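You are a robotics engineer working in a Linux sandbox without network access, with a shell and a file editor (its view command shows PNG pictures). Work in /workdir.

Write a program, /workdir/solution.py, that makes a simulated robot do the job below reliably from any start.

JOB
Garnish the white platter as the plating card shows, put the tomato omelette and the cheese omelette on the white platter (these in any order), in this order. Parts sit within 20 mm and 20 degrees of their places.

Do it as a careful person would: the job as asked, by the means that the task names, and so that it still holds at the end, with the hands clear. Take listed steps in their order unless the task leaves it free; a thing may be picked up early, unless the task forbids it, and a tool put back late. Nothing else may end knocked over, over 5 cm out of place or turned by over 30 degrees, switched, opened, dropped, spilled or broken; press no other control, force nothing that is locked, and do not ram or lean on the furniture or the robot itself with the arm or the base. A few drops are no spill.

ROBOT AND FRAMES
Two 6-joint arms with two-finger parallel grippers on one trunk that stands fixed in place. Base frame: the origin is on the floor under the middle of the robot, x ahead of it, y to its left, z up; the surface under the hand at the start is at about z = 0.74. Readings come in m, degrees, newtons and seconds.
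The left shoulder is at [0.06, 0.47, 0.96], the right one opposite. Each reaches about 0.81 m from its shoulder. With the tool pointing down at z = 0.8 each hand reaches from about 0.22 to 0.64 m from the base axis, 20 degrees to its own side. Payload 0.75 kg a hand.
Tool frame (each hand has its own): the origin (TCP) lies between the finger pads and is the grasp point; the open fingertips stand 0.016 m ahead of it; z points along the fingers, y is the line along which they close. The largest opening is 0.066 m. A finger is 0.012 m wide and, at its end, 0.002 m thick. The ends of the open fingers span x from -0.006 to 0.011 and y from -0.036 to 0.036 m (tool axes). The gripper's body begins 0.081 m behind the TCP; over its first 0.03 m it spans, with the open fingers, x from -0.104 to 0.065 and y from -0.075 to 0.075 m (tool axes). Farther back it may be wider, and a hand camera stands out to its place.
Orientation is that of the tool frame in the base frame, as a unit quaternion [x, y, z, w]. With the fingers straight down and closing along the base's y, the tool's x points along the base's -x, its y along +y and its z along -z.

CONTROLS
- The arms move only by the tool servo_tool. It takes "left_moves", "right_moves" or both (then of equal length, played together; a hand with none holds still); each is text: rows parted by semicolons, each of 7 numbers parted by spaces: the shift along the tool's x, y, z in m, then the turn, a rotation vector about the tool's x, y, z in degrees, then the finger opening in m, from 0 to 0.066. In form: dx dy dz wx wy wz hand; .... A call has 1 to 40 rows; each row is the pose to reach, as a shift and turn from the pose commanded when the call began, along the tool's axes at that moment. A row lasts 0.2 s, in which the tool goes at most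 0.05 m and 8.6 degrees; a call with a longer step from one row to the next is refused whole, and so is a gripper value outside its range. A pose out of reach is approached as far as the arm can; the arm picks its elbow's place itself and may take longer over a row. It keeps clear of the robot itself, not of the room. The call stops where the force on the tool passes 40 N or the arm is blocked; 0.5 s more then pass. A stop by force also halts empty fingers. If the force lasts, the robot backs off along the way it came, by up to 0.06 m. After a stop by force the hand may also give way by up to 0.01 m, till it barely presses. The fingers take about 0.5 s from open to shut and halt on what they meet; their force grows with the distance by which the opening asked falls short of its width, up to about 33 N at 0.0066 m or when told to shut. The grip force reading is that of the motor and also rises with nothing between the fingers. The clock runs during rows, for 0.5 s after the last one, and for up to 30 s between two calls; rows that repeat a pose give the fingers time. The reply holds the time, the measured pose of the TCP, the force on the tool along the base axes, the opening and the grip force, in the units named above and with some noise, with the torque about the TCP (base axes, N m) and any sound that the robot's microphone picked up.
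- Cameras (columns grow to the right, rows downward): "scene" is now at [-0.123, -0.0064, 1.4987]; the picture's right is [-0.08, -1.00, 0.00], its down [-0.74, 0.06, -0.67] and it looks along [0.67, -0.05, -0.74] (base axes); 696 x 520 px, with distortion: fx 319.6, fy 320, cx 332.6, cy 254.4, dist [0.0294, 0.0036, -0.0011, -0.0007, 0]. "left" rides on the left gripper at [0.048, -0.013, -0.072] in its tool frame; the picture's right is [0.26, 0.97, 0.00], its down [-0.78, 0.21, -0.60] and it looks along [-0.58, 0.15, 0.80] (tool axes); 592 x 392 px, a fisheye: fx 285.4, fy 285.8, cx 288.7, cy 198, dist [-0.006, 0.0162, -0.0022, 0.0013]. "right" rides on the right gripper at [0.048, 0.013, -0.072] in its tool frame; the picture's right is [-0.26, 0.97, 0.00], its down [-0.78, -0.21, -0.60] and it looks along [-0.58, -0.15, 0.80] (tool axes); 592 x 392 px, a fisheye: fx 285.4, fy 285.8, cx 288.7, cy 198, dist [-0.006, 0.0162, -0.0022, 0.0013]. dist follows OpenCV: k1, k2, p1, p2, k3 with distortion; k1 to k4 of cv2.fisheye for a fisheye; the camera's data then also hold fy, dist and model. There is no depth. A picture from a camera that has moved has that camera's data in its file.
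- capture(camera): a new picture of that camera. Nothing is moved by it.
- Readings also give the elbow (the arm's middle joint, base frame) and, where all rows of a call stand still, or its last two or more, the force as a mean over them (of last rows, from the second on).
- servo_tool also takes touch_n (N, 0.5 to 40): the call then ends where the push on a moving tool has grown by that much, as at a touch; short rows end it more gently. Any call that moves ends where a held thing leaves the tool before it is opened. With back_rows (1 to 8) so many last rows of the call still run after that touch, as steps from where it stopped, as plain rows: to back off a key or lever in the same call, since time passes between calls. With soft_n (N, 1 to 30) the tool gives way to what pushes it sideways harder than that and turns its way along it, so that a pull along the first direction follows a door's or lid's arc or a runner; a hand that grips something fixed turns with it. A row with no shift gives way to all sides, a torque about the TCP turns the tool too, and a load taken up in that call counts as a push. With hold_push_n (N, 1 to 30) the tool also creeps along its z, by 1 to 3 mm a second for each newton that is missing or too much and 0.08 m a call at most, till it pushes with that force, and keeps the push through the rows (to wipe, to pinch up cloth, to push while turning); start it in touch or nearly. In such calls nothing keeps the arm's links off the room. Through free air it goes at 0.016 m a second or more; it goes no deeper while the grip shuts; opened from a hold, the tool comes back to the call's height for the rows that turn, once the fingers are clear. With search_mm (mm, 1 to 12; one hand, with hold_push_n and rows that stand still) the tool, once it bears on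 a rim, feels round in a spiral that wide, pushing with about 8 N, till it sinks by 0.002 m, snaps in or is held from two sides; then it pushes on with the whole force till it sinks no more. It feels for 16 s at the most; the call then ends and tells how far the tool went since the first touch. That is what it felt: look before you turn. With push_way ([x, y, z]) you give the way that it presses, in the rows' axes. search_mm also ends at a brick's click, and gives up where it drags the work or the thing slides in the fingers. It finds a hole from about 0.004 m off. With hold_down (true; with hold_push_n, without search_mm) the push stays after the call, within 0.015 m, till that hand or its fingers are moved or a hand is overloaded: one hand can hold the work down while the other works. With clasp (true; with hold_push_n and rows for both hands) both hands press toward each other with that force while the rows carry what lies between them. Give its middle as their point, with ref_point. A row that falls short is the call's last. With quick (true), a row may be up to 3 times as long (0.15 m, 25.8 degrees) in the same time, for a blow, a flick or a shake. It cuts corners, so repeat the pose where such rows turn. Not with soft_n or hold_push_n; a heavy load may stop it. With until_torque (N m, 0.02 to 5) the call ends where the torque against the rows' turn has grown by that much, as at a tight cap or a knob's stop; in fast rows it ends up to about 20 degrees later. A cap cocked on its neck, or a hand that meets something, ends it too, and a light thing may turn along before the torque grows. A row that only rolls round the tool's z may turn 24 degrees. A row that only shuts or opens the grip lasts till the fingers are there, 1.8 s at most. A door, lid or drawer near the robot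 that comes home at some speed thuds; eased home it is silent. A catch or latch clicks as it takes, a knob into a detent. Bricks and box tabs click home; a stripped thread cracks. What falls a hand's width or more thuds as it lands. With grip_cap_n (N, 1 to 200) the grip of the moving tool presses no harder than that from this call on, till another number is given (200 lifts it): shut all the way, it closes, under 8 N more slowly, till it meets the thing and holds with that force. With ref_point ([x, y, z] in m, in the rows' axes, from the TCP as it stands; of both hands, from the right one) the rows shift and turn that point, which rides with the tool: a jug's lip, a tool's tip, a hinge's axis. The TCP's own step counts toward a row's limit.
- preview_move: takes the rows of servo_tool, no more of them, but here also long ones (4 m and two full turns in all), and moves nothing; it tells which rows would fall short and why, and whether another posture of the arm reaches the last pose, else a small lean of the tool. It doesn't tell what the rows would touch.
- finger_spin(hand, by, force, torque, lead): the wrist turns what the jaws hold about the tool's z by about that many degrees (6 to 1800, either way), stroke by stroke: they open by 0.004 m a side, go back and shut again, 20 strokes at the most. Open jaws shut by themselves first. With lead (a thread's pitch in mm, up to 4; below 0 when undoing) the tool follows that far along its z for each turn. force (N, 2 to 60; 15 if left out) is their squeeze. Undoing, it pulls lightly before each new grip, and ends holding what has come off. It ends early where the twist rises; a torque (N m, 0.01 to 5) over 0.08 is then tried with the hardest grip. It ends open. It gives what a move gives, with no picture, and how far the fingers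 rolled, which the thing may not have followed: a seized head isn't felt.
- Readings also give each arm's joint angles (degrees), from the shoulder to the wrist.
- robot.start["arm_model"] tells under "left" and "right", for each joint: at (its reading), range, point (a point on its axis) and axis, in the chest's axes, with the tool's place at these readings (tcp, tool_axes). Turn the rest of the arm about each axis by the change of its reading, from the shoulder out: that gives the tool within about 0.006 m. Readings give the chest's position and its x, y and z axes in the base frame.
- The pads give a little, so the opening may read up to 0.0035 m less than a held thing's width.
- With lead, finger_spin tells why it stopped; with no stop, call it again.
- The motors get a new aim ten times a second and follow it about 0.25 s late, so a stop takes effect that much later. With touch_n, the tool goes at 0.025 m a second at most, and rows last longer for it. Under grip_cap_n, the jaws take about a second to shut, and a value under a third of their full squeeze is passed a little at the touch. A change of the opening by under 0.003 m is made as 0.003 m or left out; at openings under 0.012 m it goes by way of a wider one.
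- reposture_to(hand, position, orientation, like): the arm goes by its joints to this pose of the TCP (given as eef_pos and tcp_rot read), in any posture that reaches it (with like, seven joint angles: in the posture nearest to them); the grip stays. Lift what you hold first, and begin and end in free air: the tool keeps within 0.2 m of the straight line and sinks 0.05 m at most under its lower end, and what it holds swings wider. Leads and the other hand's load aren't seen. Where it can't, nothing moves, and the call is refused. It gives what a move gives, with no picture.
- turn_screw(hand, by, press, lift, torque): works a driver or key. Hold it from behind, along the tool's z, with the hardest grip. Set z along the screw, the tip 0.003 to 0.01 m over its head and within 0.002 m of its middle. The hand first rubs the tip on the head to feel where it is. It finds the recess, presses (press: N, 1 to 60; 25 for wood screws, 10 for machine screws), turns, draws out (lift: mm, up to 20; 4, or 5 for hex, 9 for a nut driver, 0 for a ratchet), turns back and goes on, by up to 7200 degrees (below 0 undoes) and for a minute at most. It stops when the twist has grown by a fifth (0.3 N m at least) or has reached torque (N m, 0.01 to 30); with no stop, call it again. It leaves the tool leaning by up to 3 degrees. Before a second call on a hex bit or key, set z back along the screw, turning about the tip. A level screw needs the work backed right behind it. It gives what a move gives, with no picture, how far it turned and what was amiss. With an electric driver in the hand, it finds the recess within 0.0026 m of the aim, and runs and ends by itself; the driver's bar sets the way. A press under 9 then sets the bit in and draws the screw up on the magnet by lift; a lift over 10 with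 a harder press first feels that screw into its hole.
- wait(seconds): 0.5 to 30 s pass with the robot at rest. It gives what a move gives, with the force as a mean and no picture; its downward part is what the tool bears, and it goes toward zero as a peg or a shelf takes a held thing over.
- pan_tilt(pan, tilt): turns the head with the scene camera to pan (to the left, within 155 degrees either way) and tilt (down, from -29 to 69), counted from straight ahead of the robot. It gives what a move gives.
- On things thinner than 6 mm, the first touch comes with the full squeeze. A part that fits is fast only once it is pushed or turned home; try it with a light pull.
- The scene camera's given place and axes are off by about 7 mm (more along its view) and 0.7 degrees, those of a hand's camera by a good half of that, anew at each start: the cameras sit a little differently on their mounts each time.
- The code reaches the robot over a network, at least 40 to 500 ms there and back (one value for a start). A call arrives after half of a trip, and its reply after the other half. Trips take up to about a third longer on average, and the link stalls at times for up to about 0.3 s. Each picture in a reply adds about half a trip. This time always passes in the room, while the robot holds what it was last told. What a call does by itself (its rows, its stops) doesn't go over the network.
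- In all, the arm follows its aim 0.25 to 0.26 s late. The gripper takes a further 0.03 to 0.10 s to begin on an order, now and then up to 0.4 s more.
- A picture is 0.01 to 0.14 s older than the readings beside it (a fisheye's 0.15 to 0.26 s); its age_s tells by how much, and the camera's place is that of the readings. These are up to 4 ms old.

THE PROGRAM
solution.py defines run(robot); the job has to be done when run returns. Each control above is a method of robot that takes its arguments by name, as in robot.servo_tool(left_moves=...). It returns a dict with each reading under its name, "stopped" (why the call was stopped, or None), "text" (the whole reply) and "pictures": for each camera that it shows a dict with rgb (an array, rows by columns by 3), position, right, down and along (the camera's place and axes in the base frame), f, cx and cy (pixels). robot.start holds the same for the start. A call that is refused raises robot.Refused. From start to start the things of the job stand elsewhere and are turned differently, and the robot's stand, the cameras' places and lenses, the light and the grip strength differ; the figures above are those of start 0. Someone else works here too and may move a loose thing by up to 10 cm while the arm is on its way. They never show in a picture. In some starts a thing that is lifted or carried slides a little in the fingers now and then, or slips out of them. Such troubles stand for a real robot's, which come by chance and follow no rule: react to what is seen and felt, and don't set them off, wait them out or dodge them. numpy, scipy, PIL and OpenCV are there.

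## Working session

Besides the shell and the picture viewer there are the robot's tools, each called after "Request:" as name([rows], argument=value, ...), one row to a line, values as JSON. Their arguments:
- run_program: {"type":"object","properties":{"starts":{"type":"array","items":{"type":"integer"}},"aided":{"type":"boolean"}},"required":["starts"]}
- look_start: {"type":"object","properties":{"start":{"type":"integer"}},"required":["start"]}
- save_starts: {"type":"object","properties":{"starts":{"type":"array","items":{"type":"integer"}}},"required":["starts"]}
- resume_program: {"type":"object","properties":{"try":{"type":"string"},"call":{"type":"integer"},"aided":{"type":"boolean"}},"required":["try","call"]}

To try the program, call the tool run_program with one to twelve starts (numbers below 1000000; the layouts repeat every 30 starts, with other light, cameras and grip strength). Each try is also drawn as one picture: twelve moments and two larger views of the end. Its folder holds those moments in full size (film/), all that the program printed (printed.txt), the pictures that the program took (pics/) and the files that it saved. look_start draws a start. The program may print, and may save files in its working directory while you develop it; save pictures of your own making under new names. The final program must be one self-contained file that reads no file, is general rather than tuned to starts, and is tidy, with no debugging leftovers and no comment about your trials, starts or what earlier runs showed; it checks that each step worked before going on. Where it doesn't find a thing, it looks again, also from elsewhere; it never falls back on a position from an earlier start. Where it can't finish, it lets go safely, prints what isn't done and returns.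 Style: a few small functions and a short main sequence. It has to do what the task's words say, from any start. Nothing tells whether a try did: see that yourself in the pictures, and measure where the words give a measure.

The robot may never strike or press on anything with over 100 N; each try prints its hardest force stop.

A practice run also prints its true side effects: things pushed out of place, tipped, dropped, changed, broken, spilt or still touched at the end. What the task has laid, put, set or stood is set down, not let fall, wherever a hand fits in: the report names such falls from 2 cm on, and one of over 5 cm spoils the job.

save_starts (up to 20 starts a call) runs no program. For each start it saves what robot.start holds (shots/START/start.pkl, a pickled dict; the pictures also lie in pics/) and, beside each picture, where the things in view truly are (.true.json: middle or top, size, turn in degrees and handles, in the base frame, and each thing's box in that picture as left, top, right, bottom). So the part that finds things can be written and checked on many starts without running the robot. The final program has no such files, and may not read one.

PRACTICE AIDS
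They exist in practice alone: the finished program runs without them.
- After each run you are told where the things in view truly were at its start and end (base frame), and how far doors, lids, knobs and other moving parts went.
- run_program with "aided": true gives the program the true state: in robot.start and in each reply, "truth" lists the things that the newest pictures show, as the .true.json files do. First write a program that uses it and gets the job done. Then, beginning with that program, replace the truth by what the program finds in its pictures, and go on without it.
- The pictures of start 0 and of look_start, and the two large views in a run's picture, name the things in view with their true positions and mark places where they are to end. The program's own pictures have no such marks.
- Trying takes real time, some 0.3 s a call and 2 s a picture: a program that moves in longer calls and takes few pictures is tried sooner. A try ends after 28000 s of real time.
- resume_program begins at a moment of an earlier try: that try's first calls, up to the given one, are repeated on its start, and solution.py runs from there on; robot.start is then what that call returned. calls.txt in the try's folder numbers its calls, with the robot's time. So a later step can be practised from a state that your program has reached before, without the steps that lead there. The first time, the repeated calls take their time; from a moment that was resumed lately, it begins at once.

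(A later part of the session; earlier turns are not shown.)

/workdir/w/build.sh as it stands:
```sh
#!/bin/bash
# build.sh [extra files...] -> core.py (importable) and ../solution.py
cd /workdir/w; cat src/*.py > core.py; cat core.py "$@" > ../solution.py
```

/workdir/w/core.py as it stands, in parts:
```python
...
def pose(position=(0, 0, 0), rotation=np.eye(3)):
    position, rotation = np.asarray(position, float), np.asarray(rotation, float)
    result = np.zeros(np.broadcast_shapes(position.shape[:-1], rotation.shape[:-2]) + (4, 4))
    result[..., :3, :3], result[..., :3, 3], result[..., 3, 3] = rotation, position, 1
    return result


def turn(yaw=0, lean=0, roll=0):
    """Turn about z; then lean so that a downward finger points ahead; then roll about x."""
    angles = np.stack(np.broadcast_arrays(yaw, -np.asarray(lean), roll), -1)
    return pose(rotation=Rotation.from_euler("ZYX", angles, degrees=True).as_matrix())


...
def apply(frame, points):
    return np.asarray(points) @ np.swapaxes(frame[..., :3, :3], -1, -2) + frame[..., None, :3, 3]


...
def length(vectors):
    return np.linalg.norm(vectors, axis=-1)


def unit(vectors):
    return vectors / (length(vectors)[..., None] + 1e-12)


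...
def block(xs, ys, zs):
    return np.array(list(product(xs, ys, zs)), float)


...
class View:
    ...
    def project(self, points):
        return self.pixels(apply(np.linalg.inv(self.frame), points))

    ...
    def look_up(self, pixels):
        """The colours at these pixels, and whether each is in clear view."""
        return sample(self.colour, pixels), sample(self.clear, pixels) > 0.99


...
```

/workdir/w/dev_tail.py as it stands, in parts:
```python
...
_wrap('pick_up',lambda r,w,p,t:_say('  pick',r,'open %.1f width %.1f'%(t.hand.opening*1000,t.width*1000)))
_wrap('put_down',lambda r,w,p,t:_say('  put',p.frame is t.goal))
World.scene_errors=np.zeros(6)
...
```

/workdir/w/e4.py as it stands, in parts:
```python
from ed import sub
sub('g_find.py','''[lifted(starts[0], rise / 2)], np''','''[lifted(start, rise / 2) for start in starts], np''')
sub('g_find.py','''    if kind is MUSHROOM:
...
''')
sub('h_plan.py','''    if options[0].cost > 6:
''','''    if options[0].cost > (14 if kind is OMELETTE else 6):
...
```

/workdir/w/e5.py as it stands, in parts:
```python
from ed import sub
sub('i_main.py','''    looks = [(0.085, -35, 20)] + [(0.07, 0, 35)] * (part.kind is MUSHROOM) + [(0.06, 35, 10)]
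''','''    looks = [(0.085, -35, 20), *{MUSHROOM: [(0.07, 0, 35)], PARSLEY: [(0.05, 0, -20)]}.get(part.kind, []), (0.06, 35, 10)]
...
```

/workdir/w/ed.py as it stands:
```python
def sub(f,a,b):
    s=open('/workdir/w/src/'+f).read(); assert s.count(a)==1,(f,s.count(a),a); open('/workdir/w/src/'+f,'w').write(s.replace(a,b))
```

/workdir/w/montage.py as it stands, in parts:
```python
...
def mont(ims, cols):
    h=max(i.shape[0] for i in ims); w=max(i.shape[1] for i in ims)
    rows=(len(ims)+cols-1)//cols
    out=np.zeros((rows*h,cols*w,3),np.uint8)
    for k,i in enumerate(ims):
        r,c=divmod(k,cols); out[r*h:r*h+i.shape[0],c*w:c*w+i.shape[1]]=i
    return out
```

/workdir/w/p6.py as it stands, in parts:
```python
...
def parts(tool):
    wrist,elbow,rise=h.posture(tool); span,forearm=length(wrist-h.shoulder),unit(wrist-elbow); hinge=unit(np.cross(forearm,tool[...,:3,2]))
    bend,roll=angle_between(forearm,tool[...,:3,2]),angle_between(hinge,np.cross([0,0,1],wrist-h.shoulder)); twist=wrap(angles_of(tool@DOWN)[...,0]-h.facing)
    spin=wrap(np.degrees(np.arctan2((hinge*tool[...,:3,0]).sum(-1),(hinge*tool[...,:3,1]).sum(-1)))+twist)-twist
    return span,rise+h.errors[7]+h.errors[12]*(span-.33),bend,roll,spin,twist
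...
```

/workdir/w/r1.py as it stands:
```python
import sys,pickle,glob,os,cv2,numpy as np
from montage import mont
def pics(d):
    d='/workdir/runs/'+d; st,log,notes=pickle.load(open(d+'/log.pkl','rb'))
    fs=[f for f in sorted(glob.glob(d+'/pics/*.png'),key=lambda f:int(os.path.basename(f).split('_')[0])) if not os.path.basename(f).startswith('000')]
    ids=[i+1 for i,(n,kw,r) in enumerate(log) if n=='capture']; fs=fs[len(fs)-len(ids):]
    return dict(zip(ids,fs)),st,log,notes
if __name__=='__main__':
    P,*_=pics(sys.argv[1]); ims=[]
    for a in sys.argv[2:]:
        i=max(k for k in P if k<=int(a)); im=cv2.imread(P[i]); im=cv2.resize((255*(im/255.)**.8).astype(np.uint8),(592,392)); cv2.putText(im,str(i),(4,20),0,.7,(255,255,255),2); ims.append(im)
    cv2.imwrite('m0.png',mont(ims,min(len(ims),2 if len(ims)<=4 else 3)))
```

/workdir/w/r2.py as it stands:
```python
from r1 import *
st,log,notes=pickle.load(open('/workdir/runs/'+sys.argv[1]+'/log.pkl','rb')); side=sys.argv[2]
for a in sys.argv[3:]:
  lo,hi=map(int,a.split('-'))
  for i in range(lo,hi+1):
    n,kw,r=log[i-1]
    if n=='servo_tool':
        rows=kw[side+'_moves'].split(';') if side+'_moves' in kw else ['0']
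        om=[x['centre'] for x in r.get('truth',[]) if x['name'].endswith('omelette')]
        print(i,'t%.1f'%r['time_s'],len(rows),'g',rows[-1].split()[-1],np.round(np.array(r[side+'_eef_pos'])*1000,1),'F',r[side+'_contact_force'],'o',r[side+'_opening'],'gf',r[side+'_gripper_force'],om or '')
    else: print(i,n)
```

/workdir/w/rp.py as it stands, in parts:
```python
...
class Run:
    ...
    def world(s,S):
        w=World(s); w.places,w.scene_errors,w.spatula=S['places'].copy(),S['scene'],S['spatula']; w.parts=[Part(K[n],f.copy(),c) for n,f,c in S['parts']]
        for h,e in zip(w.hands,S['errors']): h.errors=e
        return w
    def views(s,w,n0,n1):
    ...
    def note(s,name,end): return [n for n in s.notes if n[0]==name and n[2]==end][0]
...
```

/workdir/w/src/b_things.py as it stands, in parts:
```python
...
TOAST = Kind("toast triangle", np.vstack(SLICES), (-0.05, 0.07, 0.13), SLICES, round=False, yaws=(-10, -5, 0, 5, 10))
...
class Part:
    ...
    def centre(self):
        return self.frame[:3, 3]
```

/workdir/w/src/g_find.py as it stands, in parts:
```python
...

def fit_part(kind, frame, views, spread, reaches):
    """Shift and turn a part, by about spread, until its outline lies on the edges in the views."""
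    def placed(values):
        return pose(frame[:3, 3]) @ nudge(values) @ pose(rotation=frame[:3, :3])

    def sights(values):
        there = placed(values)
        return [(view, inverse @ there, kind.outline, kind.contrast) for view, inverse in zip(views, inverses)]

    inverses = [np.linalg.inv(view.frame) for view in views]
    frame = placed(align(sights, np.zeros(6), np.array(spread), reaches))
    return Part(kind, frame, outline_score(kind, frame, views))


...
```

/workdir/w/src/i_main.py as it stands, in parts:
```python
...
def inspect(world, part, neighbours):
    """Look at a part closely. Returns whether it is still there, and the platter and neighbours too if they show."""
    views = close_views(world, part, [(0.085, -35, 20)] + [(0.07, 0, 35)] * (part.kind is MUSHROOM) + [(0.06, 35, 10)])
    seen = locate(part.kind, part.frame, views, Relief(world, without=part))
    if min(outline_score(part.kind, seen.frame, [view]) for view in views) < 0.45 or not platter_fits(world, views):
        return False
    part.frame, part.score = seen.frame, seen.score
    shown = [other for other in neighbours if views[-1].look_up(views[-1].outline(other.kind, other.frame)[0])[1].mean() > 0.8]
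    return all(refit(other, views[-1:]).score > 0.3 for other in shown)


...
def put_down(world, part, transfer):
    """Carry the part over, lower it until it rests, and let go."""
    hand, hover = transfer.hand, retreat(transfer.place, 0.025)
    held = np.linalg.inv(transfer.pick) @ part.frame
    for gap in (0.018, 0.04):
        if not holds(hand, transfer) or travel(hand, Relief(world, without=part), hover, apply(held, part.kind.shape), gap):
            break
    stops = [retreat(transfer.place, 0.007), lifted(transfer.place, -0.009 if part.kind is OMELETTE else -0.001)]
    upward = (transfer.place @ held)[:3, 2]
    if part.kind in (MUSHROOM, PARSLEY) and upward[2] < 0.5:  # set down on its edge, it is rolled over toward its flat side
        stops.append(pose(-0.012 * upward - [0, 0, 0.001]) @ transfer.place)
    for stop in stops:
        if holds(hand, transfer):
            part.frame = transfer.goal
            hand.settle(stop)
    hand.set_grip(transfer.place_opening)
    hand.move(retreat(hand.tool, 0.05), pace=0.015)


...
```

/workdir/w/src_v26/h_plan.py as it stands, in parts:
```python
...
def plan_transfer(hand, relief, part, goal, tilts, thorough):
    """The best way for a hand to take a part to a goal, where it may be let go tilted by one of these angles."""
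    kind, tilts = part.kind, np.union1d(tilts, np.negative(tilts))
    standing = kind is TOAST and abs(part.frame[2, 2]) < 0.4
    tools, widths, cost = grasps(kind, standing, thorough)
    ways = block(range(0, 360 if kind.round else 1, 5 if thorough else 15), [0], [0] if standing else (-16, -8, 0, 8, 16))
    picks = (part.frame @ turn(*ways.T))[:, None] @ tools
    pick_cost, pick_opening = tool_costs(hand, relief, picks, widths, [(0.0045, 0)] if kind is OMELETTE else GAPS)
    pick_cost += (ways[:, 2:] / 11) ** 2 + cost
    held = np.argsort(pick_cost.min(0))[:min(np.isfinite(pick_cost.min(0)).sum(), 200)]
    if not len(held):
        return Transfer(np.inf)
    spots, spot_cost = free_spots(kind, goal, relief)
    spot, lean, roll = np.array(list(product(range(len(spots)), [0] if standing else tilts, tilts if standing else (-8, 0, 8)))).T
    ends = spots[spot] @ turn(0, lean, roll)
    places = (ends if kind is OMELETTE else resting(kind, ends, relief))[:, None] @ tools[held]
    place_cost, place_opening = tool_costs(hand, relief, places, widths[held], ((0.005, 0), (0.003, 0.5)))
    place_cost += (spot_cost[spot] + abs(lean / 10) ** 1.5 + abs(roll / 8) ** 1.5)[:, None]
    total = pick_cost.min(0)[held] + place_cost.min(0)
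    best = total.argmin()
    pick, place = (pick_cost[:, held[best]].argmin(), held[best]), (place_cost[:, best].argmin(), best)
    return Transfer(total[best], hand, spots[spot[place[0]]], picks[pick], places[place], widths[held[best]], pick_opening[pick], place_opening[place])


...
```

Request:
run_program(starts=[124,106,136,154,120,166], aided=true)

```text
start 124: the program ran to its end; ended at 299 s after 175 calls; force stops 0; side effects: none; picture: runs/028_start124/film.png
truly, at the start (base frame, m): white platter middle [0.398, -0.074, 0.748], turned -91.0 degrees; tomato slice middle [0.445, -0.355, 0.758], turned -118.0 degrees; tomato slice middle [0.377, -0.55, 0.746], turned 141.0 degrees; tomato slice middle [0.326, -0.365, 0.758], turned -83.0 degrees; tomato slice middle [0.471, -0.541, 0.746], turned -138.0 degrees; grilled mushroom middle [0.524, -0.429, 0.762], turned 105.0 degrees; grilled mushroom middle [0.374, -0.293, 0.762], turned 25.0 degrees; grilled mushroom middle [0.594, -0.234, 0.75], turned -101.0 degrees; toast triangle middle [0.513, -0.3, 0.759], turned 98.0 degrees; toast triangle middle [0.566, -0.147, 0.759], turned -96.0 degrees; blue relish pot middle [0.644, -0.476, 0.753], turned -13.0 degrees; parsley tuft middle [0.666, -0.396, 0.751], turned -87.0 degrees; tomato omelette middle [0.455, 0.297, 0.787]; white platter top [0.398, -0.074, 0.746], turned -91.0 degrees; cheese omelette middle [0.455, 0.193, 0.788]; green garnish board middle [0.455, -0.375, 0.746], turned -90.0 degrees
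truly, at the end (base frame, m): white platter middle [0.398, -0.074, 0.748], turned -91.0 degrees; tomato slice middle [0.377, -0.55, 0.746], turned 141.0 degrees; tomato slice middle [0.326, -0.365, 0.758], turned -83.0 degrees; grilled mushroom middle [0.374, -0.293, 0.762], turned 25.0 degrees; grilled mushroom middle [0.594, -0.234, 0.75], turned -101.0 degrees; toast triangle middle [0.513, -0.3, 0.759], turned 98.0 degrees; toast triangle middle [0.566, -0.147, 0.759], turned -96.0 degrees; blue relish pot middle [0.644, -0.476, 0.753], turned -13.0 degrees; parsley tuft middle [0.313, -0.077, 0.757], turned -33.0 degrees; tomato omelette middle [0.455, 0.297, 0.787]; white platter top [0.398, -0.074, 0.746], turned -91.0 degrees; cheese omelette middle [0.455, 0.193, 0.788]; stoneware mixing bowl middle [0.42, 0.65, 0.945], turned 90.0 degrees; orange turning spatula middle [0.593, -0.053, 0.746], turned 88.0 degrees; green garnish board middle [0.455, -0.375, 0.746], turned -90.0 degrees; omelette iron lid middle [0.559, 0.245, 0.876], turned to 104.0 degrees (shut 0.0, open 104.0)
truly, parts that move: omelette iron lid turns from 0 (shut) to 104 (open) degrees: 104 at the start, 104 to 104 on the way, 104 at the end
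calls 175 {'survey': 2, 'pick_up': 3, 'put_down': 3} 244s 445 MB

start 106: the program ran to its end; ended at 354 s after 176 calls; force stops 0; side effects: none; picture: runs/028_start106/film.png
truly, at the start (base frame, m): white platter middle [0.395, -0.072, 0.748], turned -89.0 degrees; tomato slice middle [0.285, -0.297, 0.754], turned 180.0 degrees; tomato slice middle [0.33, -0.525, 0.746], turned 93.0 degrees; tomato slice middle [0.581, -0.541, 0.746], turned 93.0 degrees; tomato slice middle [0.492, -0.552, 0.746], turned -53.0 degrees; grilled mushroom middle [0.425, -0.296, 0.762], turned 70.0 degrees; grilled mushroom middle [0.501, -0.375, 0.762], turned 31.0 degrees; grilled mushroom middle [0.302, -0.421, 0.762], turned 23.0 degrees; toast triangle middle [0.489, -0.295, 0.759], turned -99.0 degrees; toast triangle middle [0.591, -0.283, 0.759], turned 85.0 degrees; blue relish pot middle [0.626, -0.386, 0.761], turned 60.0 degrees; parsley tuft middle [0.63, -0.158, 0.751], turned 92.0 degrees; tomato omelette middle [0.455, 0.296, 0.787]; white platter top [0.395, -0.072, 0.746], turned -89.0 degrees; cheese omelette middle [0.455, 0.193, 0.788]; green garnish board middle [0.455, -0.375, 0.746], turned -90.0 degrees
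truly, at the end (base frame, m): white platter middle [0.395, -0.072, 0.748], turned -89.0 degrees; tomato slice middle [0.285, -0.297, 0.754], turned 180.0 degrees; tomato slice middle [0.33, -0.525, 0.746], turned 93.0 degrees; grilled mushroom middle [0.425, -0.296, 0.762], turned 70.0 degrees; grilled mushroom middle [0.302, -0.421, 0.762], turned 23.0 degrees; toast triangle middle [0.489, -0.295, 0.759], turned -99.0 degrees; toast triangle middle [0.591, -0.283, 0.759], turned 85.0 degrees; blue relish pot middle [0.626, -0.386, 0.761], turned 60.0 degrees; parsley tuft middle [0.309, -0.075, 0.757], turned 125.0 degrees; tomato omelette middle [0.455, 0.296, 0.787]; white platter top [0.395, -0.072, 0.746], turned -89.0 degrees; cheese omelette middle [0.455, 0.193, 0.788]; stoneware mixing bowl middle [0.42, 0.65, 0.945], turned 90.0 degrees; orange turning spatula middle [0.574, -0.053, 0.746], turned 94.0 degrees; green garnish board middle [0.455, -0.375, 0.746], turned -90.0 degrees; omelette iron lid middle [0.559, 0.245, 0.876], turned to 104.0 degrees (shut 0.0, open 104.0)
truly, parts that move: omelette iron lid turns from 0 (shut) to 104 (open) degrees: 104 at the start, 104 to 104 on the way, 104 at the end
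calls 176 {'survey': 2, 'pick_up': 3, 'put_down': 3} 263s 432 MB

start 136: the program ran to its end; ended at 324 s after 164 calls; force stops 0; side effects: none; picture: runs/028_start136/film.png
truly, at the start (base frame, m): white platter middle [0.395, -0.072, 0.748], turned -89.0 degrees; tomato slice middle [0.285, -0.297, 0.754], turned 180.0 degrees; tomato slice middle [0.33, -0.525, 0.746], turned 93.0 degrees; tomato slice middle [0.581, -0.541, 0.746], turned 93.0 degrees; tomato slice middle [0.492, -0.552, 0.746], turned -53.0 degrees; grilled mushroom middle [0.425, -0.296, 0.762], turned 70.0 degrees; grilled mushroom middle [0.501, -0.375, 0.762], turned 31.0 degrees; grilled mushroom middle [0.302, -0.421, 0.762], turned 23.0 degrees; toast triangle middle [0.489, -0.295, 0.759], turned -99.0 degrees; toast triangle middle [0.591, -0.283, 0.759], turned 85.0 degrees; blue relish pot middle [0.626, -0.386, 0.761], turned 60.0 degrees; parsley tuft middle [0.63, -0.158, 0.751], turned 92.0 degrees; tomato omelette middle [0.455, 0.296, 0.787]; white platter top [0.395, -0.072, 0.746], turned -89.0 degrees; cheese omelette middle [0.455, 0.193, 0.788]; green garnish board middle [0.455, -0.375, 0.746], turned -90.0 degrees
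truly, at the end (base frame, m): white platter middle [0.395, -0.072, 0.748], turned -89.0 degrees; tomato slice middle [0.285, -0.297, 0.754], turned 180.0 degrees; tomato slice middle [0.33, -0.525, 0.746], turned 93.0 degrees; grilled mushroom middle [0.425, -0.296, 0.762], turned 70.0 degrees; grilled mushroom middle [0.302, -0.421, 0.762], turned 23.0 degrees; toast triangle middle [0.489, -0.295, 0.759], turned -99.0 degrees; toast triangle middle [0.591, -0.283, 0.759], turned 85.0 degrees; blue relish pot middle [0.626, -0.386, 0.761], turned 60.0 degrees; parsley tuft middle [0.31, -0.076, 0.757], turned 129.0 degrees; tomato omelette middle [0.455, 0.296, 0.787]; white platter top [0.395, -0.072, 0.746], turned -89.0 degrees; cheese omelette middle [0.455, 0.193, 0.788]; stoneware mixing bowl middle [0.42, 0.65, 0.945], turned 90.0 degrees; orange turning spatula middle [0.574, -0.053, 0.746], turned 94.0 degrees; green garnish board middle [0.455, -0.375, 0.746], turned -90.0 degrees; omelette iron lid middle [0.559, 0.245, 0.876], turned to 104.0 degrees (shut 0.0, open 104.0)
truly, parts that move: omelette iron lid turns from 0 (shut) to 104 (open) degrees: 104 at the start, 104 to 104 on the way, 104 at the end
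calls 164 {'survey': 2, 'pick_up': 3, 'put_down': 3} 247s 434 MB

start 154: the program ran to its end; ended at 332 s after 172 calls; force stops 0; side effects: none; picture: runs/028_start154/film.png
truly, at the start (base frame, m): white platter middle [0.398, -0.074, 0.748], turned -91.0 degrees; tomato slice middle [0.445, -0.355, 0.758], turned -118.0 degrees; tomato slice middle [0.377, -0.55, 0.746], turned 141.0 degrees; tomato slice middle [0.326, -0.365, 0.758], turned -83.0 degrees; tomato slice middle [0.471, -0.541, 0.746], turned -138.0 degrees; grilled mushroom middle [0.524, -0.429, 0.762], turned 105.0 degrees; grilled mushroom middle [0.374, -0.293, 0.762], turned 25.0 degrees; grilled mushroom middle [0.594, -0.234, 0.75], turned -101.0 degrees; toast triangle middle [0.513, -0.3, 0.759], turned 98.0 degrees; toast triangle middle [0.566, -0.147, 0.759], turned -96.0 degrees; blue relish pot middle [0.644, -0.476, 0.753], turned -13.0 degrees; parsley tuft middle [0.666, -0.396, 0.751], turned -87.0 degrees; tomato omelette middle [0.455, 0.297, 0.787]; white platter top [0.398, -0.074, 0.746], turned -91.0 degrees; cheese omelette middle [0.455, 0.193, 0.788]; omelette iron lid middle [0.559, 0.245, 0.876], turned to 104.0 degrees (shut 0.0, open 104.0)
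truly, at the end (base frame, m): white platter middle [0.398, -0.074, 0.748], turned -91.0 degrees; tomato slice middle [0.445, -0.355, 0.758], turned -118.0 degrees; tomato slice middle [0.377, -0.55, 0.746], turned 141.0 degrees; tomato slice middle [0.326, -0.365, 0.758], turned -83.0 degrees; grilled mushroom middle [0.374, -0.293, 0.762], turned 25.0 degrees; grilled mushroom middle [0.594, -0.234, 0.75], turned -101.0 degrees; toast triangle middle [0.513, -0.3, 0.759], turned 98.0 degrees; toast triangle middle [0.566, -0.147, 0.759], turned -96.0 degrees; blue relish pot middle [0.644, -0.476, 0.753], turned -13.0 degrees; parsley tuft middle [0.312, -0.074, 0.757], turned -56.0 degrees; tomato omelette middle [0.455, 0.297, 0.787]; white platter top [0.398, -0.074, 0.746], turned -91.0 degrees; cheese omelette middle [0.455, 0.193, 0.788]; stoneware mixing bowl middle [0.42, 0.65, 0.945], turned 90.0 degrees; orange turning spatula middle [0.593, -0.053, 0.746], turned 88.0 degrees; omelette iron lid middle [0.559, 0.245, 0.876], turned to 104.0 degrees (shut 0.0, open 104.0)
truly, parts that move: omelette iron lid turns from 0 (shut) to 104 (open) degrees: 104 at the start, 104 to 104 on the way, 104 at the end
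calls 172 {'survey': 2, 'pick_up': 3, 'put_down': 3} 248s 428 MB

start 120: the program ran to its end; ended at 139 s after 72 calls; force stops 0; side effects: none; picture: runs/028_start120/film.png
truly, at the start (base frame, m): white platter middle [0.511, -0.075, 0.748], turned -88.0 degrees; tomato slice middle [0.403, -0.294, 0.758], turned 80.0 degrees; tomato slice middle [0.435, -0.541, 0.746], turned 120.0 degrees; tomato slice middle [0.507, -0.385, 0.758], turned 140.0 degrees; tomato slice middle [0.503, -0.307, 0.758], turned -70.0 degrees; grilled mushroom middle [0.498, -0.454, 0.762], turned 28.0 degrees; grilled mushroom middle [0.672, -0.418, 0.762], turned 164.0 degrees; grilled mushroom middle [0.64, -0.493, 0.755], turned -148.0 degrees; toast triangle middle [0.592, -0.321, 0.759], turned -100.0 degrees; toast triangle middle [0.418, -0.39, 0.759], turned -161.0 degrees; blue relish pot middle [0.715, -0.513, 0.753], turned 85.0 degrees; parsley tuft middle [0.775, -0.396, 0.751], turned -32.0 degrees; tomato omelette middle [0.555, 0.296, 0.787]; white platter top [0.511, -0.075, 0.746], turned -88.0 degrees; cheese omelette middle [0.555, 0.193, 0.788]; green garnish board middle [0.555, -0.375, 0.746], turned -90.0 degrees
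truly, at the end (base frame, m): white platter middle [0.511, -0.075, 0.748], turned -88.0 degrees; tomato slice middle [0.403, -0.294, 0.758], turned 80.0 degrees; tomato slice middle [0.435, -0.541, 0.746], turned 120.0 degrees; tomato slice middle [0.503, -0.307, 0.758], turned -70.0 degrees; grilled mushroom middle [0.672, -0.418, 0.762], turned 164.0 degrees; grilled mushroom middle [0.64, -0.493, 0.755], turned -148.0 degrees; toast triangle middle [0.592, -0.321, 0.759], turned -100.0 degrees; toast triangle middle [0.418, -0.39, 0.759], turned -161.0 degrees; blue relish pot middle [0.715, -0.513, 0.753], turned 85.0 degrees; parsley tuft middle [0.429, -0.077, 0.757], turned -30.0 degrees; tomato omelette middle [0.555, 0.296, 0.787]; white platter top [0.511, -0.075, 0.746], turned -88.0 degrees; cheese omelette middle [0.555, 0.193, 0.788]; orange turning spatula middle [0.695, -0.064, 0.746], turned 88.0 degrees; stoneware mixing bowl middle [0.52, 0.65, 0.945], turned 90.0 degrees; green garnish board middle [0.555, -0.375, 0.746], turned -90.0 degrees
truly, parts that move: omelette iron lid turns from 0 (shut) to 104 (open) degrees: 104 at the start, 104 to 104 on the way, 104 at the end
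calls 72 {'survey': 1, 'pick_up': 1, 'put_down': 1} 114s 289 MB

start 166: the program ran to its end; ended at 300 s after 172 calls; force stops 0; side effects: none; picture: runs/028_start166/film.png
truly, at the start (base frame, m): white platter middle [0.395, -0.072, 0.748], turned -89.0 degrees; tomato slice middle [0.285, -0.297, 0.754], turned 180.0 degrees; tomato slice middle [0.33, -0.525, 0.746], turned 93.0 degrees; tomato slice middle [0.581, -0.541, 0.746], turned 93.0 degrees; tomato slice middle [0.492, -0.552, 0.746], turned -53.0 degrees; grilled mushroom middle [0.425, -0.296, 0.762], turned 70.0 degrees; grilled mushroom middle [0.501, -0.375, 0.762], turned 31.0 degrees; grilled mushroom middle [0.302, -0.421, 0.762], turned 23.0 degrees; toast triangle middle [0.489, -0.295, 0.759], turned -99.0 degrees; toast triangle middle [0.591, -0.283, 0.759], turned 85.0 degrees; blue relish pot middle [0.626, -0.386, 0.761], turned 60.0 degrees; parsley tuft middle [0.63, -0.158, 0.751], turned 92.0 degrees; tomato omelette middle [0.455, 0.296, 0.787]; white platter top [0.395, -0.072, 0.746], turned -89.0 degrees; cheese omelette middle [0.455, 0.193, 0.788]; green garnish board middle [0.455, -0.375, 0.746], turned -90.0 degrees
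truly, at the end (base frame, m): white platter middle [0.395, -0.072, 0.748], turned -89.0 degrees; tomato slice middle [0.285, -0.297, 0.754], turned 180.0 degrees; tomato slice middle [0.33, -0.525, 0.746], turned 93.0 degrees; grilled mushroom middle [0.425, -0.296, 0.762], turned 70.0 degrees; grilled mushroom middle [0.302, -0.421, 0.762], turned 23.0 degrees; toast triangle middle [0.489, -0.295, 0.759], turned -99.0 degrees; toast triangle middle [0.591, -0.283, 0.759], turned 85.0 degrees; blue relish pot middle [0.626, -0.386, 0.761], turned 60.0 degrees; parsley tuft middle [0.31, -0.076, 0.757], turned 150.0 degrees; tomato omelette middle [0.455, 0.296, 0.787]; white platter top [0.395, -0.072, 0.746], turned -89.0 degrees; cheese omelette middle [0.455, 0.193, 0.788]; stoneware mixing bowl middle [0.42, 0.65, 0.945], turned 90.0 degrees; orange turning spatula middle [0.574, -0.053, 0.746], turned 94.0 degrees; green garnish board middle [0.455, -0.375, 0.746], turned -90.0 degrees; omelette iron lid middle [0.559, 0.245, 0.876], turned to 104.0 degrees (shut 0.0, open 104.0)
truly, parts that move: omelette iron lid turns from 0 (shut) to 104 (open) degrees: 104 at the start, 104 to 104 on the way, 104 at the end
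calls 172 {'survey': 2, 'pick_up': 3, 'put_down': 3} 232s 440 MB
```

```bash
cd /workdir/w; python r2.py 027_start120 left 3-14 | cut -c1-90 | grep -v capture; cat > q9.py <<'E'
from rp import *
for d in sys.argv[1:]:
    R=Run(d); last=None; print(d)
    for i,(n,kw,r) in enumerate(R.log):
        T=[t for t in r.get('truth',[]) if t['name']=='parsley tuft']
        if T and i>39:
            t=T[0]; s=(t['tilt']//4,round(t['centre'][2]*300))
            if s!=last: print('  %d:t%d z%.0f'%(i+1,t['tilt'],t['centre'][2]*1000),end=''); last=s
    print()
E
python q9.py 028_start{124,106,136,154,166}; for s in 124 106; do grep -v settle ../runs/028_start$s/trace.txt | cut -c1-150; done
```

```text
3 pan_tilt
5 t11.8 12 g 0.06600 [503.6 251.4 935.1] F [0.5, -0.3, 2.1] o 0.066 gf 0.1 [[0.555, 0.296,
7 t15.2 11 g 0.06600 [539.4 294.6 897.2] F [-0.3, -0.1, 1.5] o 0.066 gf 0.1 [[0.555, 0.296
9 t18.4 10 g 0.06600 [448.7  -1.9 927.1] F [-5.3, 8.4, -2.1] o 0.066 gf 0.1 [[0.555, 0.296
11 t21.8 11 g 0.06600 [511.   35.6 892.8] F [-6.6, 5.0, -0.7] o 0.066 gf 0.0 [[0.555, 0.29
13 t24.6 8 g 0.06600 [494.9  53.5 819.1] F [5.2, -3.9, -1.7] o 0.066 gf 0.1 [[0.555, 0.296
028_start124
  41:t180 z751  59:t179 z765  60:t179 z783  61:t179 z761  65:t179 z758  66:t180 z757  89:t179 z780  90:t78 z788  91:t78 z768  97:t79 z764  99:t67 z765  100:t59 z765  101:t48 z764  102:t47 z764  103:t0 z757  161:t1 z779  162:t0 z776  163:t1 z775  165:t2 z770  166:t2 z767  167:t2 z759  168:t0 z757
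028_start106
  41:t180 z751  57:t179 z767  58:t179 z774  59:t179 z767  60:t179 z764  61:t179 z761  63:t180 z757  87:t179 z785  88:t80 z782  89:t80 z765  91:t80 z764  93:t86 z763  94:t88 z763  97:t42 z763  101:t0 z757  159:t1 z775  162:t1 z770  163:t1 z767  164:t1 z764  165:t1 z758
028_start136
  41:t180 z751  57:t179 z768  58:t179 z775  59:t180 z770  60:t179 z764  62:t180 z761  63:t180 z757  83:t179 z784  84:t80 z783  85:t80 z765  86:t90 z763  88:t74 z765  91:t70 z765  92:t0 z757  150:t1 z778  151:t1 z775  153:t1 z770  155:t1 z767  156:t1 z758
028_start154
  41:t180 z751  55:t179 z766  56:t179 z785  57:t179 z765  58:t179 z762  61:t179 z757  65:t180 z757  86:t180 z781  87:t78 z790  88:t78 z769  89:t78 z765  90:t78 z764  91:t80 z764  93:t49 z763  94:t44 z763  95:t0 z757  158:t1 z779  159:t0 z775  162:t1 z768  164:t1 z758
028_start166
  41:t180 z751  56:t179 z767  57:t179 z779  58:t178 z773  59:t178 z769  60:t178 z767  62:t178 z759  63:t180 z757  84:t179 z782  85:t80 z784  86:t80 z765  89:t81 z764  92:t85 z764  94:t60 z765  95:t59 z765  98:t0 z757  158:t2 z778  161:t1 z772  162:t1 z770  164:t1 z759  165:t0 z757
  39 SURVEY 13 [ 0.4003 -0.0698  1.0641] rel0.78 par0.92 tom0.94 tom0.97 tom0.97 tom0.89 ome0.72 ome0.64 toa0.88 toa0.86 mus0.91 mus0.87 mus0.77 undon
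  43 inspect parsley tuft True 0.90 [ 676 -385  752] t0 y1
  43   plan r c0.3 pick [ 677 -385  762] [16 16  0] o51 | place [16 16  0] o41 goal [315 -71 757] t0 y16
  49     hover 0.92 [-0.8  0.1 -0.1]
  59   pick True open 33.0 width 31.0
  70   put True
  74 inspect parsley tuft True 0.90 [315 -73 760] t0 y15
  76   plan thorough l c30.6 pick [320 -66 769] [-124   56    0] o51 | place [-164  -46    0] o41 goal [390 -30 757] t0 y-163
  76   plan l c30.6 pick [320 -66 769] [-124   56    0] o51 | place [-164  -46    0] o41 goal [390 -30 757] t0 y-163
  80     hover 0.88 [-3.5 -2.5  0.6]
  89   pick True open 32.0 width 31.0
 104   put True
 108 inspect parsley tuft False 0.90 [390 -30 757] t0 y-163
 146 SURVEY 13 [ 0.4006 -0.07    0.5312] rel0.75 par0.87 tom0.94 tom0.95 tom0.89 tom0.91 ome0.74 ome0.66 toa0.92 toa0.76 mus0.92 mus0.86 mus0.78 undon
 150 inspect parsley tuft True 0.92 [362 -37 756] t0 y1
 150   plan r c0.3 pick [364 -35 766] [32  8  0] o51 | place [16  8  0] o41 goal [315 -71 757] t0 y15
 154     hover 0.90 [-0.1 -0.2 -0.1]
 161   pick True open 33.5 width 31.0
 169   put True
 173 inspect parsley tuft True 0.92 [316 -74 757] t0 y16
  39 SURVEY 13 [ 0.3923 -0.0763  0.3696] rel0.87 par0.87 tom1.04 tom1.01 tom0.96 tom0.89 ome0.78 ome0.68 toa0.97 toa0.92 mus0.95 mus0.94 mus0.87 undon
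  43 inspect parsley tuft True 0.93 [ 626 -165  753] t0 y0
  43   plan r c0.8 pick [ 625 -165  763] [ 0 24  0] o51 | place [15 24  0] o41 goal [307 -77 757] t0 y15
  49     hover 0.92 [ 0.1 -0.  -0. ]
  57   pick True open 33.3 width 31.0
  67   put True
  71 inspect parsley tuft True 0.92 [306 -78 760] t0 y15
  73   plan thorough r c31.2 pick [311 -84 769] [130  56   0] o51 | place [-60 -46   0] o41 goal [382 -36 757] t0 y-59
  73   plan r c31.2 pick [311 -84 769] [130  56   0] o51 | place [-60 -46   0] o41 goal [382 -36 757] t0 y-59
  79     hover 0.85 [-0.8 -0.3 -0.1]
  87   pick True open 33.5 width 31.0
 102   put True
 106 inspect parsley tuft False 0.92 [382 -36 757] t0 y-59
 144 SURVEY 13 [ 0.3904 -0.0762  0.567 ] rel0.89 par0.91 tom1.02 tom0.99 tom0.92 tom0.90 ome0.71 ome0.69 toa0.91 toa0.86 mus0.95 mus0.93 mus0.86 undon
 148 inspect parsley tuft True 0.90 [395 -61 756] t0 y0
 148   plan r c0.3 pick [397 -60 766] [30  8  0] o51 | place [16  8  0] o41 goal [305 -77 757] t0 y15
 151     hover 0.90 [-0.6  0.5  0. ]
 159   pick True open 32.0 width 31.0
 170   put True
 174 inspect parsley tuft True 0.91 [306 -79 756] t0 y14
```

```bash
cd /workdir/w; for d in 026_start174 026_start204 026_start234 026_start269; do grep -v settle ../runs/$d/trace.txt | grep -A6 -E "inspect mushroom.* t1[0-9][0-9]" | grep -E "inspect|plan [lr]" | cut -c1-140| head -4; done
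```

```text
 263 inspect mushroom True 0.93 [ 426 -246  754] t134 y4
 263   plan r c15.6 pick [ 428 -238  764] [ 79 -39   1] o53 | place [93 52  0] o43 goal [490 -23 756] t0 y93
 287 inspect mushroom True 0.85 [496 -36 756] t0 y94
 287   plan r c1.8 pick [495 -36 767] [20 16  0] o53 | place [48 16  0] o43 goal [ 525 -178  756] t0 y48
 330 inspect mushroom True 0.95 [ 426 -246  753] t132 y-1
 330   plan r c15.9 pick [ 426 -239  761] [ 89 -36   0] o53 | place [94 52  0] o43 goal [491 -24 756] t0 y93
 355 inspect mushroom True 0.93 [495 -34 755] t0 y93
 355   plan r c1.9 pick [494 -34 767] [18 16  0] o53 | place [49 16  0] o43 goal [ 526 -179  756] t0 y48
 269 inspect mushroom True 0.97 [ 424 -247  753] t133 y3
 269   plan r c15.7 pick [ 424 -239  762] [ 83 -37  -8] o53 | place [93 52  0] o43 goal [490 -23 756] t0 y93
 295 inspect mushroom True 0.92 [494 -37 755] t0 y95
 295   plan r c1.8 pick [493 -37 766] [20 16  0] o53 | place [48 16  0] o43 goal [ 525 -178  756] t0 y48
 245 inspect mushroom True 0.92 [ 536 -242  752] t147 y32
 245   plan r c23.7 pick [ 534 -234  762] [100 -36   0] o53 | place [-4 46  0] o43 goal [445 -88 756] t0 y-4
 275 inspect mushroom True 0.86 [423 -82 755] t0 y-4
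 275   plan r c1.2 pick [426 -80 764] [26  0  0] o53 | place [26  0  0] o43 goal [ 464 -177  756] t0 y25
```

```bash
cd /workdir/w; python - <<'E'
from ed import sub
sub('i_main.py','''    upward = (transfer.place @ held)[:3, 2]
''','''    upward, rest = (transfer.place @ held)[:3, 2], transfer.goal
''')
sub('i_main.py','''@ transfer.place)
    for stop''','''@ transfer.place)
        rest = pose(-0.02 * upward * [1, 1, 0]) @ rest
    for stop''')
sub('i_main.py','''part.frame = transfer.goal''','''part.frame = rest''')
E
sed -i "s/p.frame is t.goal/length(p.centre-t.goal[:3,3])<.021/" dev_tail.py; ./build.sh dev_tail.py; cat > q10.py <<'E'
from rp import *
import glob
ims=[]
for d in sorted(glob.glob('/workdir/runs/0[12]*')):
    if int(d.split('start')[1])%30!=4: continue
    try: R=Run(d.split('/')[-1])
    except Exception: continue
    try: T=[r for n,k,r in R.log if n=='capture' and k['camera']=='scene'][-1]['truth']
    except Exception: continue
    print(d[-12:],[(t['tilt'],t['centre'],t['yaw']) for t in T if t['name']=='toast triangle'])
E
python q10.py
```

```text
/014_start64 [(0, [0.476, -0.116, 0.753], 89.0), (180, [0.476, -0.038, 0.753], -91.0)]
/026_start94 [(0, [0.475, -0.117, 0.753], 89.0), (0, [0.475, -0.038, 0.753], 89.0)]
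027_start124 [(0, [0.513, -0.3, 0.759], 98.0), (90, [0.566, -0.147, 0.759], -96.0)]
028_start124 [(0, [0.513, -0.3, 0.759], 98.0), (90, [0.566, -0.147, 0.759], -96.0)]
028_start154 [(0, [0.513, -0.3, 0.759], 98.0), (90, [0.566, -0.147, 0.759], -96.0)]
```

```bash
cd /workdir/w; cat > q11.py <<'E'
from rp import *
ims=[]
def rect(v,F,z):
    g=np.stack(np.meshgrid(np.linspace(-.042,.042,330),np.linspace(.028,-.028,220)),-1); P=apply(F,np.dstack([g,np.full(g.shape[:2],z)]).reshape(-1,3))
    px=v.project(P).reshape(220,330,2).astype(np.float32); return cv2.remap(v.lens['rgb'][...,::-1].copy(),px,None,cv2.INTER_CUBIC)
for d in ('014_start64','026_start94'):
    R=Run(d)
    for n in R.notes:
        if n[0]=='inspect' and n[3]['parts'][n[5]][0]=='toast triangle':
            w=R.world(n[4]); p=w.parts[n[5]]; V=R.views(w,n[1],n[2]); v=V[-1]
            T=min([t for t in R.log[v.call-1][2]['truth'] if t['name']=='toast triangle'],key=lambda t:length(t['centre']-p.centre))
            z=.007*np.sign((v.frame[:3,3]-p.centre)@p.frame[:3,2])
            im=rect(v,p.frame,z); cv2.putText(im,'%s %d t%d'%(d[-2:],n[2],T['tilt']),(2,16),0,.6,(255,0,0),2); ims.append(im)
cv2.imwrite('m0.png',mont(ims,4))
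E
python q11.py
```

```text
(no output)
```

View /workdir/w/m0.png

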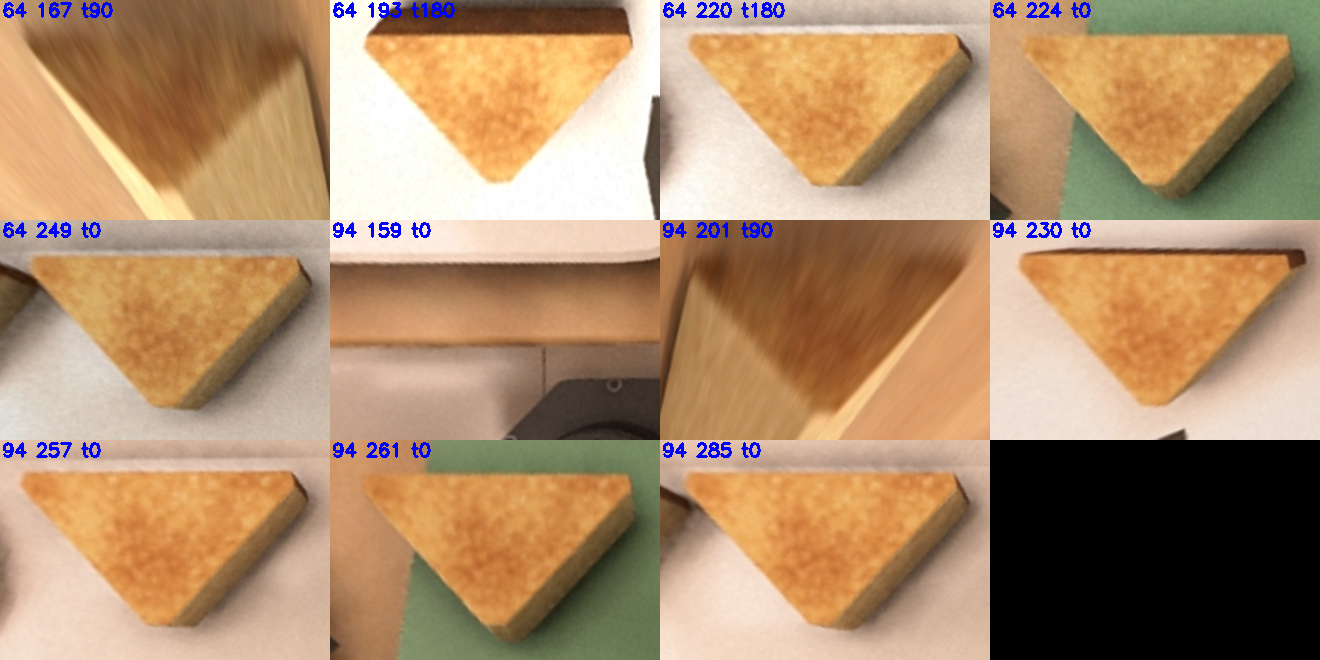

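```bash
cd /workdir/w; cat > q12.py <<'E'
from rp import *
import glob
WING=block(np.arange(.010,.0201,.002),np.arange(.002,.0111,.002),[0])
def stat(p,V):
    out=[]
    for v in V:
        eye=(np.linalg.inv(p.frame)@v.frame)[:3,3]; z=.007*np.sign(eye[2])
        (a,ca),(b,cb)=[v.look_up(v.project(apply(p.frame,WING*[s,1,1]+[0,0,z]))) for s in(-1,1)]
        out.append((unit(eye)[2],(ca&cb).mean(),*(a-b).mean(0)))
    return np.array(out)
def one(d):
    try: R=Run(d)
    except Exception: return []
    out=[]
    for n in R.notes:
        if n[0]=='inspect' and n[3]['parts'][n[5]][0]=='toast triangle':
            w=R.world(n[4]); p=w.parts[n[5]]; V=R.views(w,n[1],n[2]); v=V[-1]
            T=min([t for t in R.log[v.call-1][2]['truth'] if t['name']=='toast triangle'],key=lambda t:length(t['centre']-p.centre))
            if length(T['centre']-p.centre)<.02: out.append((d,n[2],T['tilt'],stat(p,V)))
    return out
if __name__=='__main__':
    ds=[x.split('/')[-1] for x in sorted(glob.glob('/workdir/runs/026_*'))]+['014_start64']
    with Pool(4) as p: O=sum(p.map(one,ds),[])
    A=np.vstack([o[3] for o in O if o[2]<45]); print(np.percentile(A,[0,5,50,95,100],axis=0).round(3))
    for o in O:
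        if o[2]>45: print(*o[:3],o[3].round(3).tolist())
E
python q12.py
```

```text
[[ 0.44   1.     0.    -0.105 -0.07 ]
 [ 0.703  1.     0.051 -0.069 -0.056]
 [ 0.766  1.     0.093 -0.045 -0.035]
 [ 0.864  1.     0.147 -0.035 -0.025]
 [ 0.881  1.     0.168 -0.029 -0.016]]
026_start94 201 90 [[0.644, 1.0, -0.015, -0.036, -0.009], [0.239, 1.0, -0.006, -0.04, 0.005]]
014_start64 167 90 [[-0.678, 1.0, 0.077, 0.028, -0.007], [-0.221, 1.0, 0.006, 0.038, -0.002]]
014_start64 193 180 [[0.749, 1.0, -0.059, 0.043, 0.026], [0.804, 1.0, -0.057, 0.059, 0.027]]
014_start64 220 180 [[0.749, 1.0, -0.017, 0.032, 0.017], [0.866, 1.0, -0.065, 0.051, 0.036]]
```

```bash
cd /workdir/w; python - <<'E'
from ed import sub
sub('b_things.py','''        return self.frame[:3, 3]
''','''        return self.frame[:3, 3]

    @property
    def standing(self):
        return self.kind is TOAST and abs(self.frame[2, 2]) < 0.4
''')
sub('h_plan.py','''    kind, tilts = part.kind, np.union1d(tilts, np.negative(tilts))
    standing = kind is TOAST and abs(part.frame[2, 2]) < 0.4
''','''    kind, standing, tilts = part.kind, part.standing, np.union1d(tilts, np.negative(tilts))
''')
sub('g_find.py','''def fit_part(''','''def browning(toast, view):
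    """How the toast's redness grows along its x axis: above zero if its z axis points to its upper face."""
    face = 7 * np.sign((view.frame[:3, 3] - toast.centre) @ toast.frame[:3, 2])
    wings = block(np.r_[-20:-9:2, 10:21:2], range(2, 12, 2), [face]) / 1000
    return view.look_up(view.project(apply(toast.frame, wings)))[0][:, 1] @ wings[:, 0]


def fit_part(''')
sub('i_main.py','''    part.frame, part.score = seen.frame, seen.score
''','''    part.frame, part.score = seen.frame, seen.score
    if part.standing and sum(browning(part, view) for view in views) < 0:
        part.frame = part.frame @ turn(0, 180)
''')
E
./build.sh dev_tail.py; python - <<'E'
from rp import *
for d,c in (('014_start64',167),('026_start94',201),('026_start94',257)):
    R=Run(d); n=R.note('inspect',c); w=R.world(n[4]); p=w.parts[n[5]]; print(d,p.standing,[browning(p,v) for v in R.views(w,n[1],n[2])])
E
```

```text
014_start64 True [np.float64(-0.01606718534231185), np.float64(-0.019563210427761102)]
026_start94 True [np.float64(0.020094369828701015), np.float64(0.020388703465461712)]
026_start94 False [np.float64(0.0406650162935257), np.float64(0.022932459056377405)]
```

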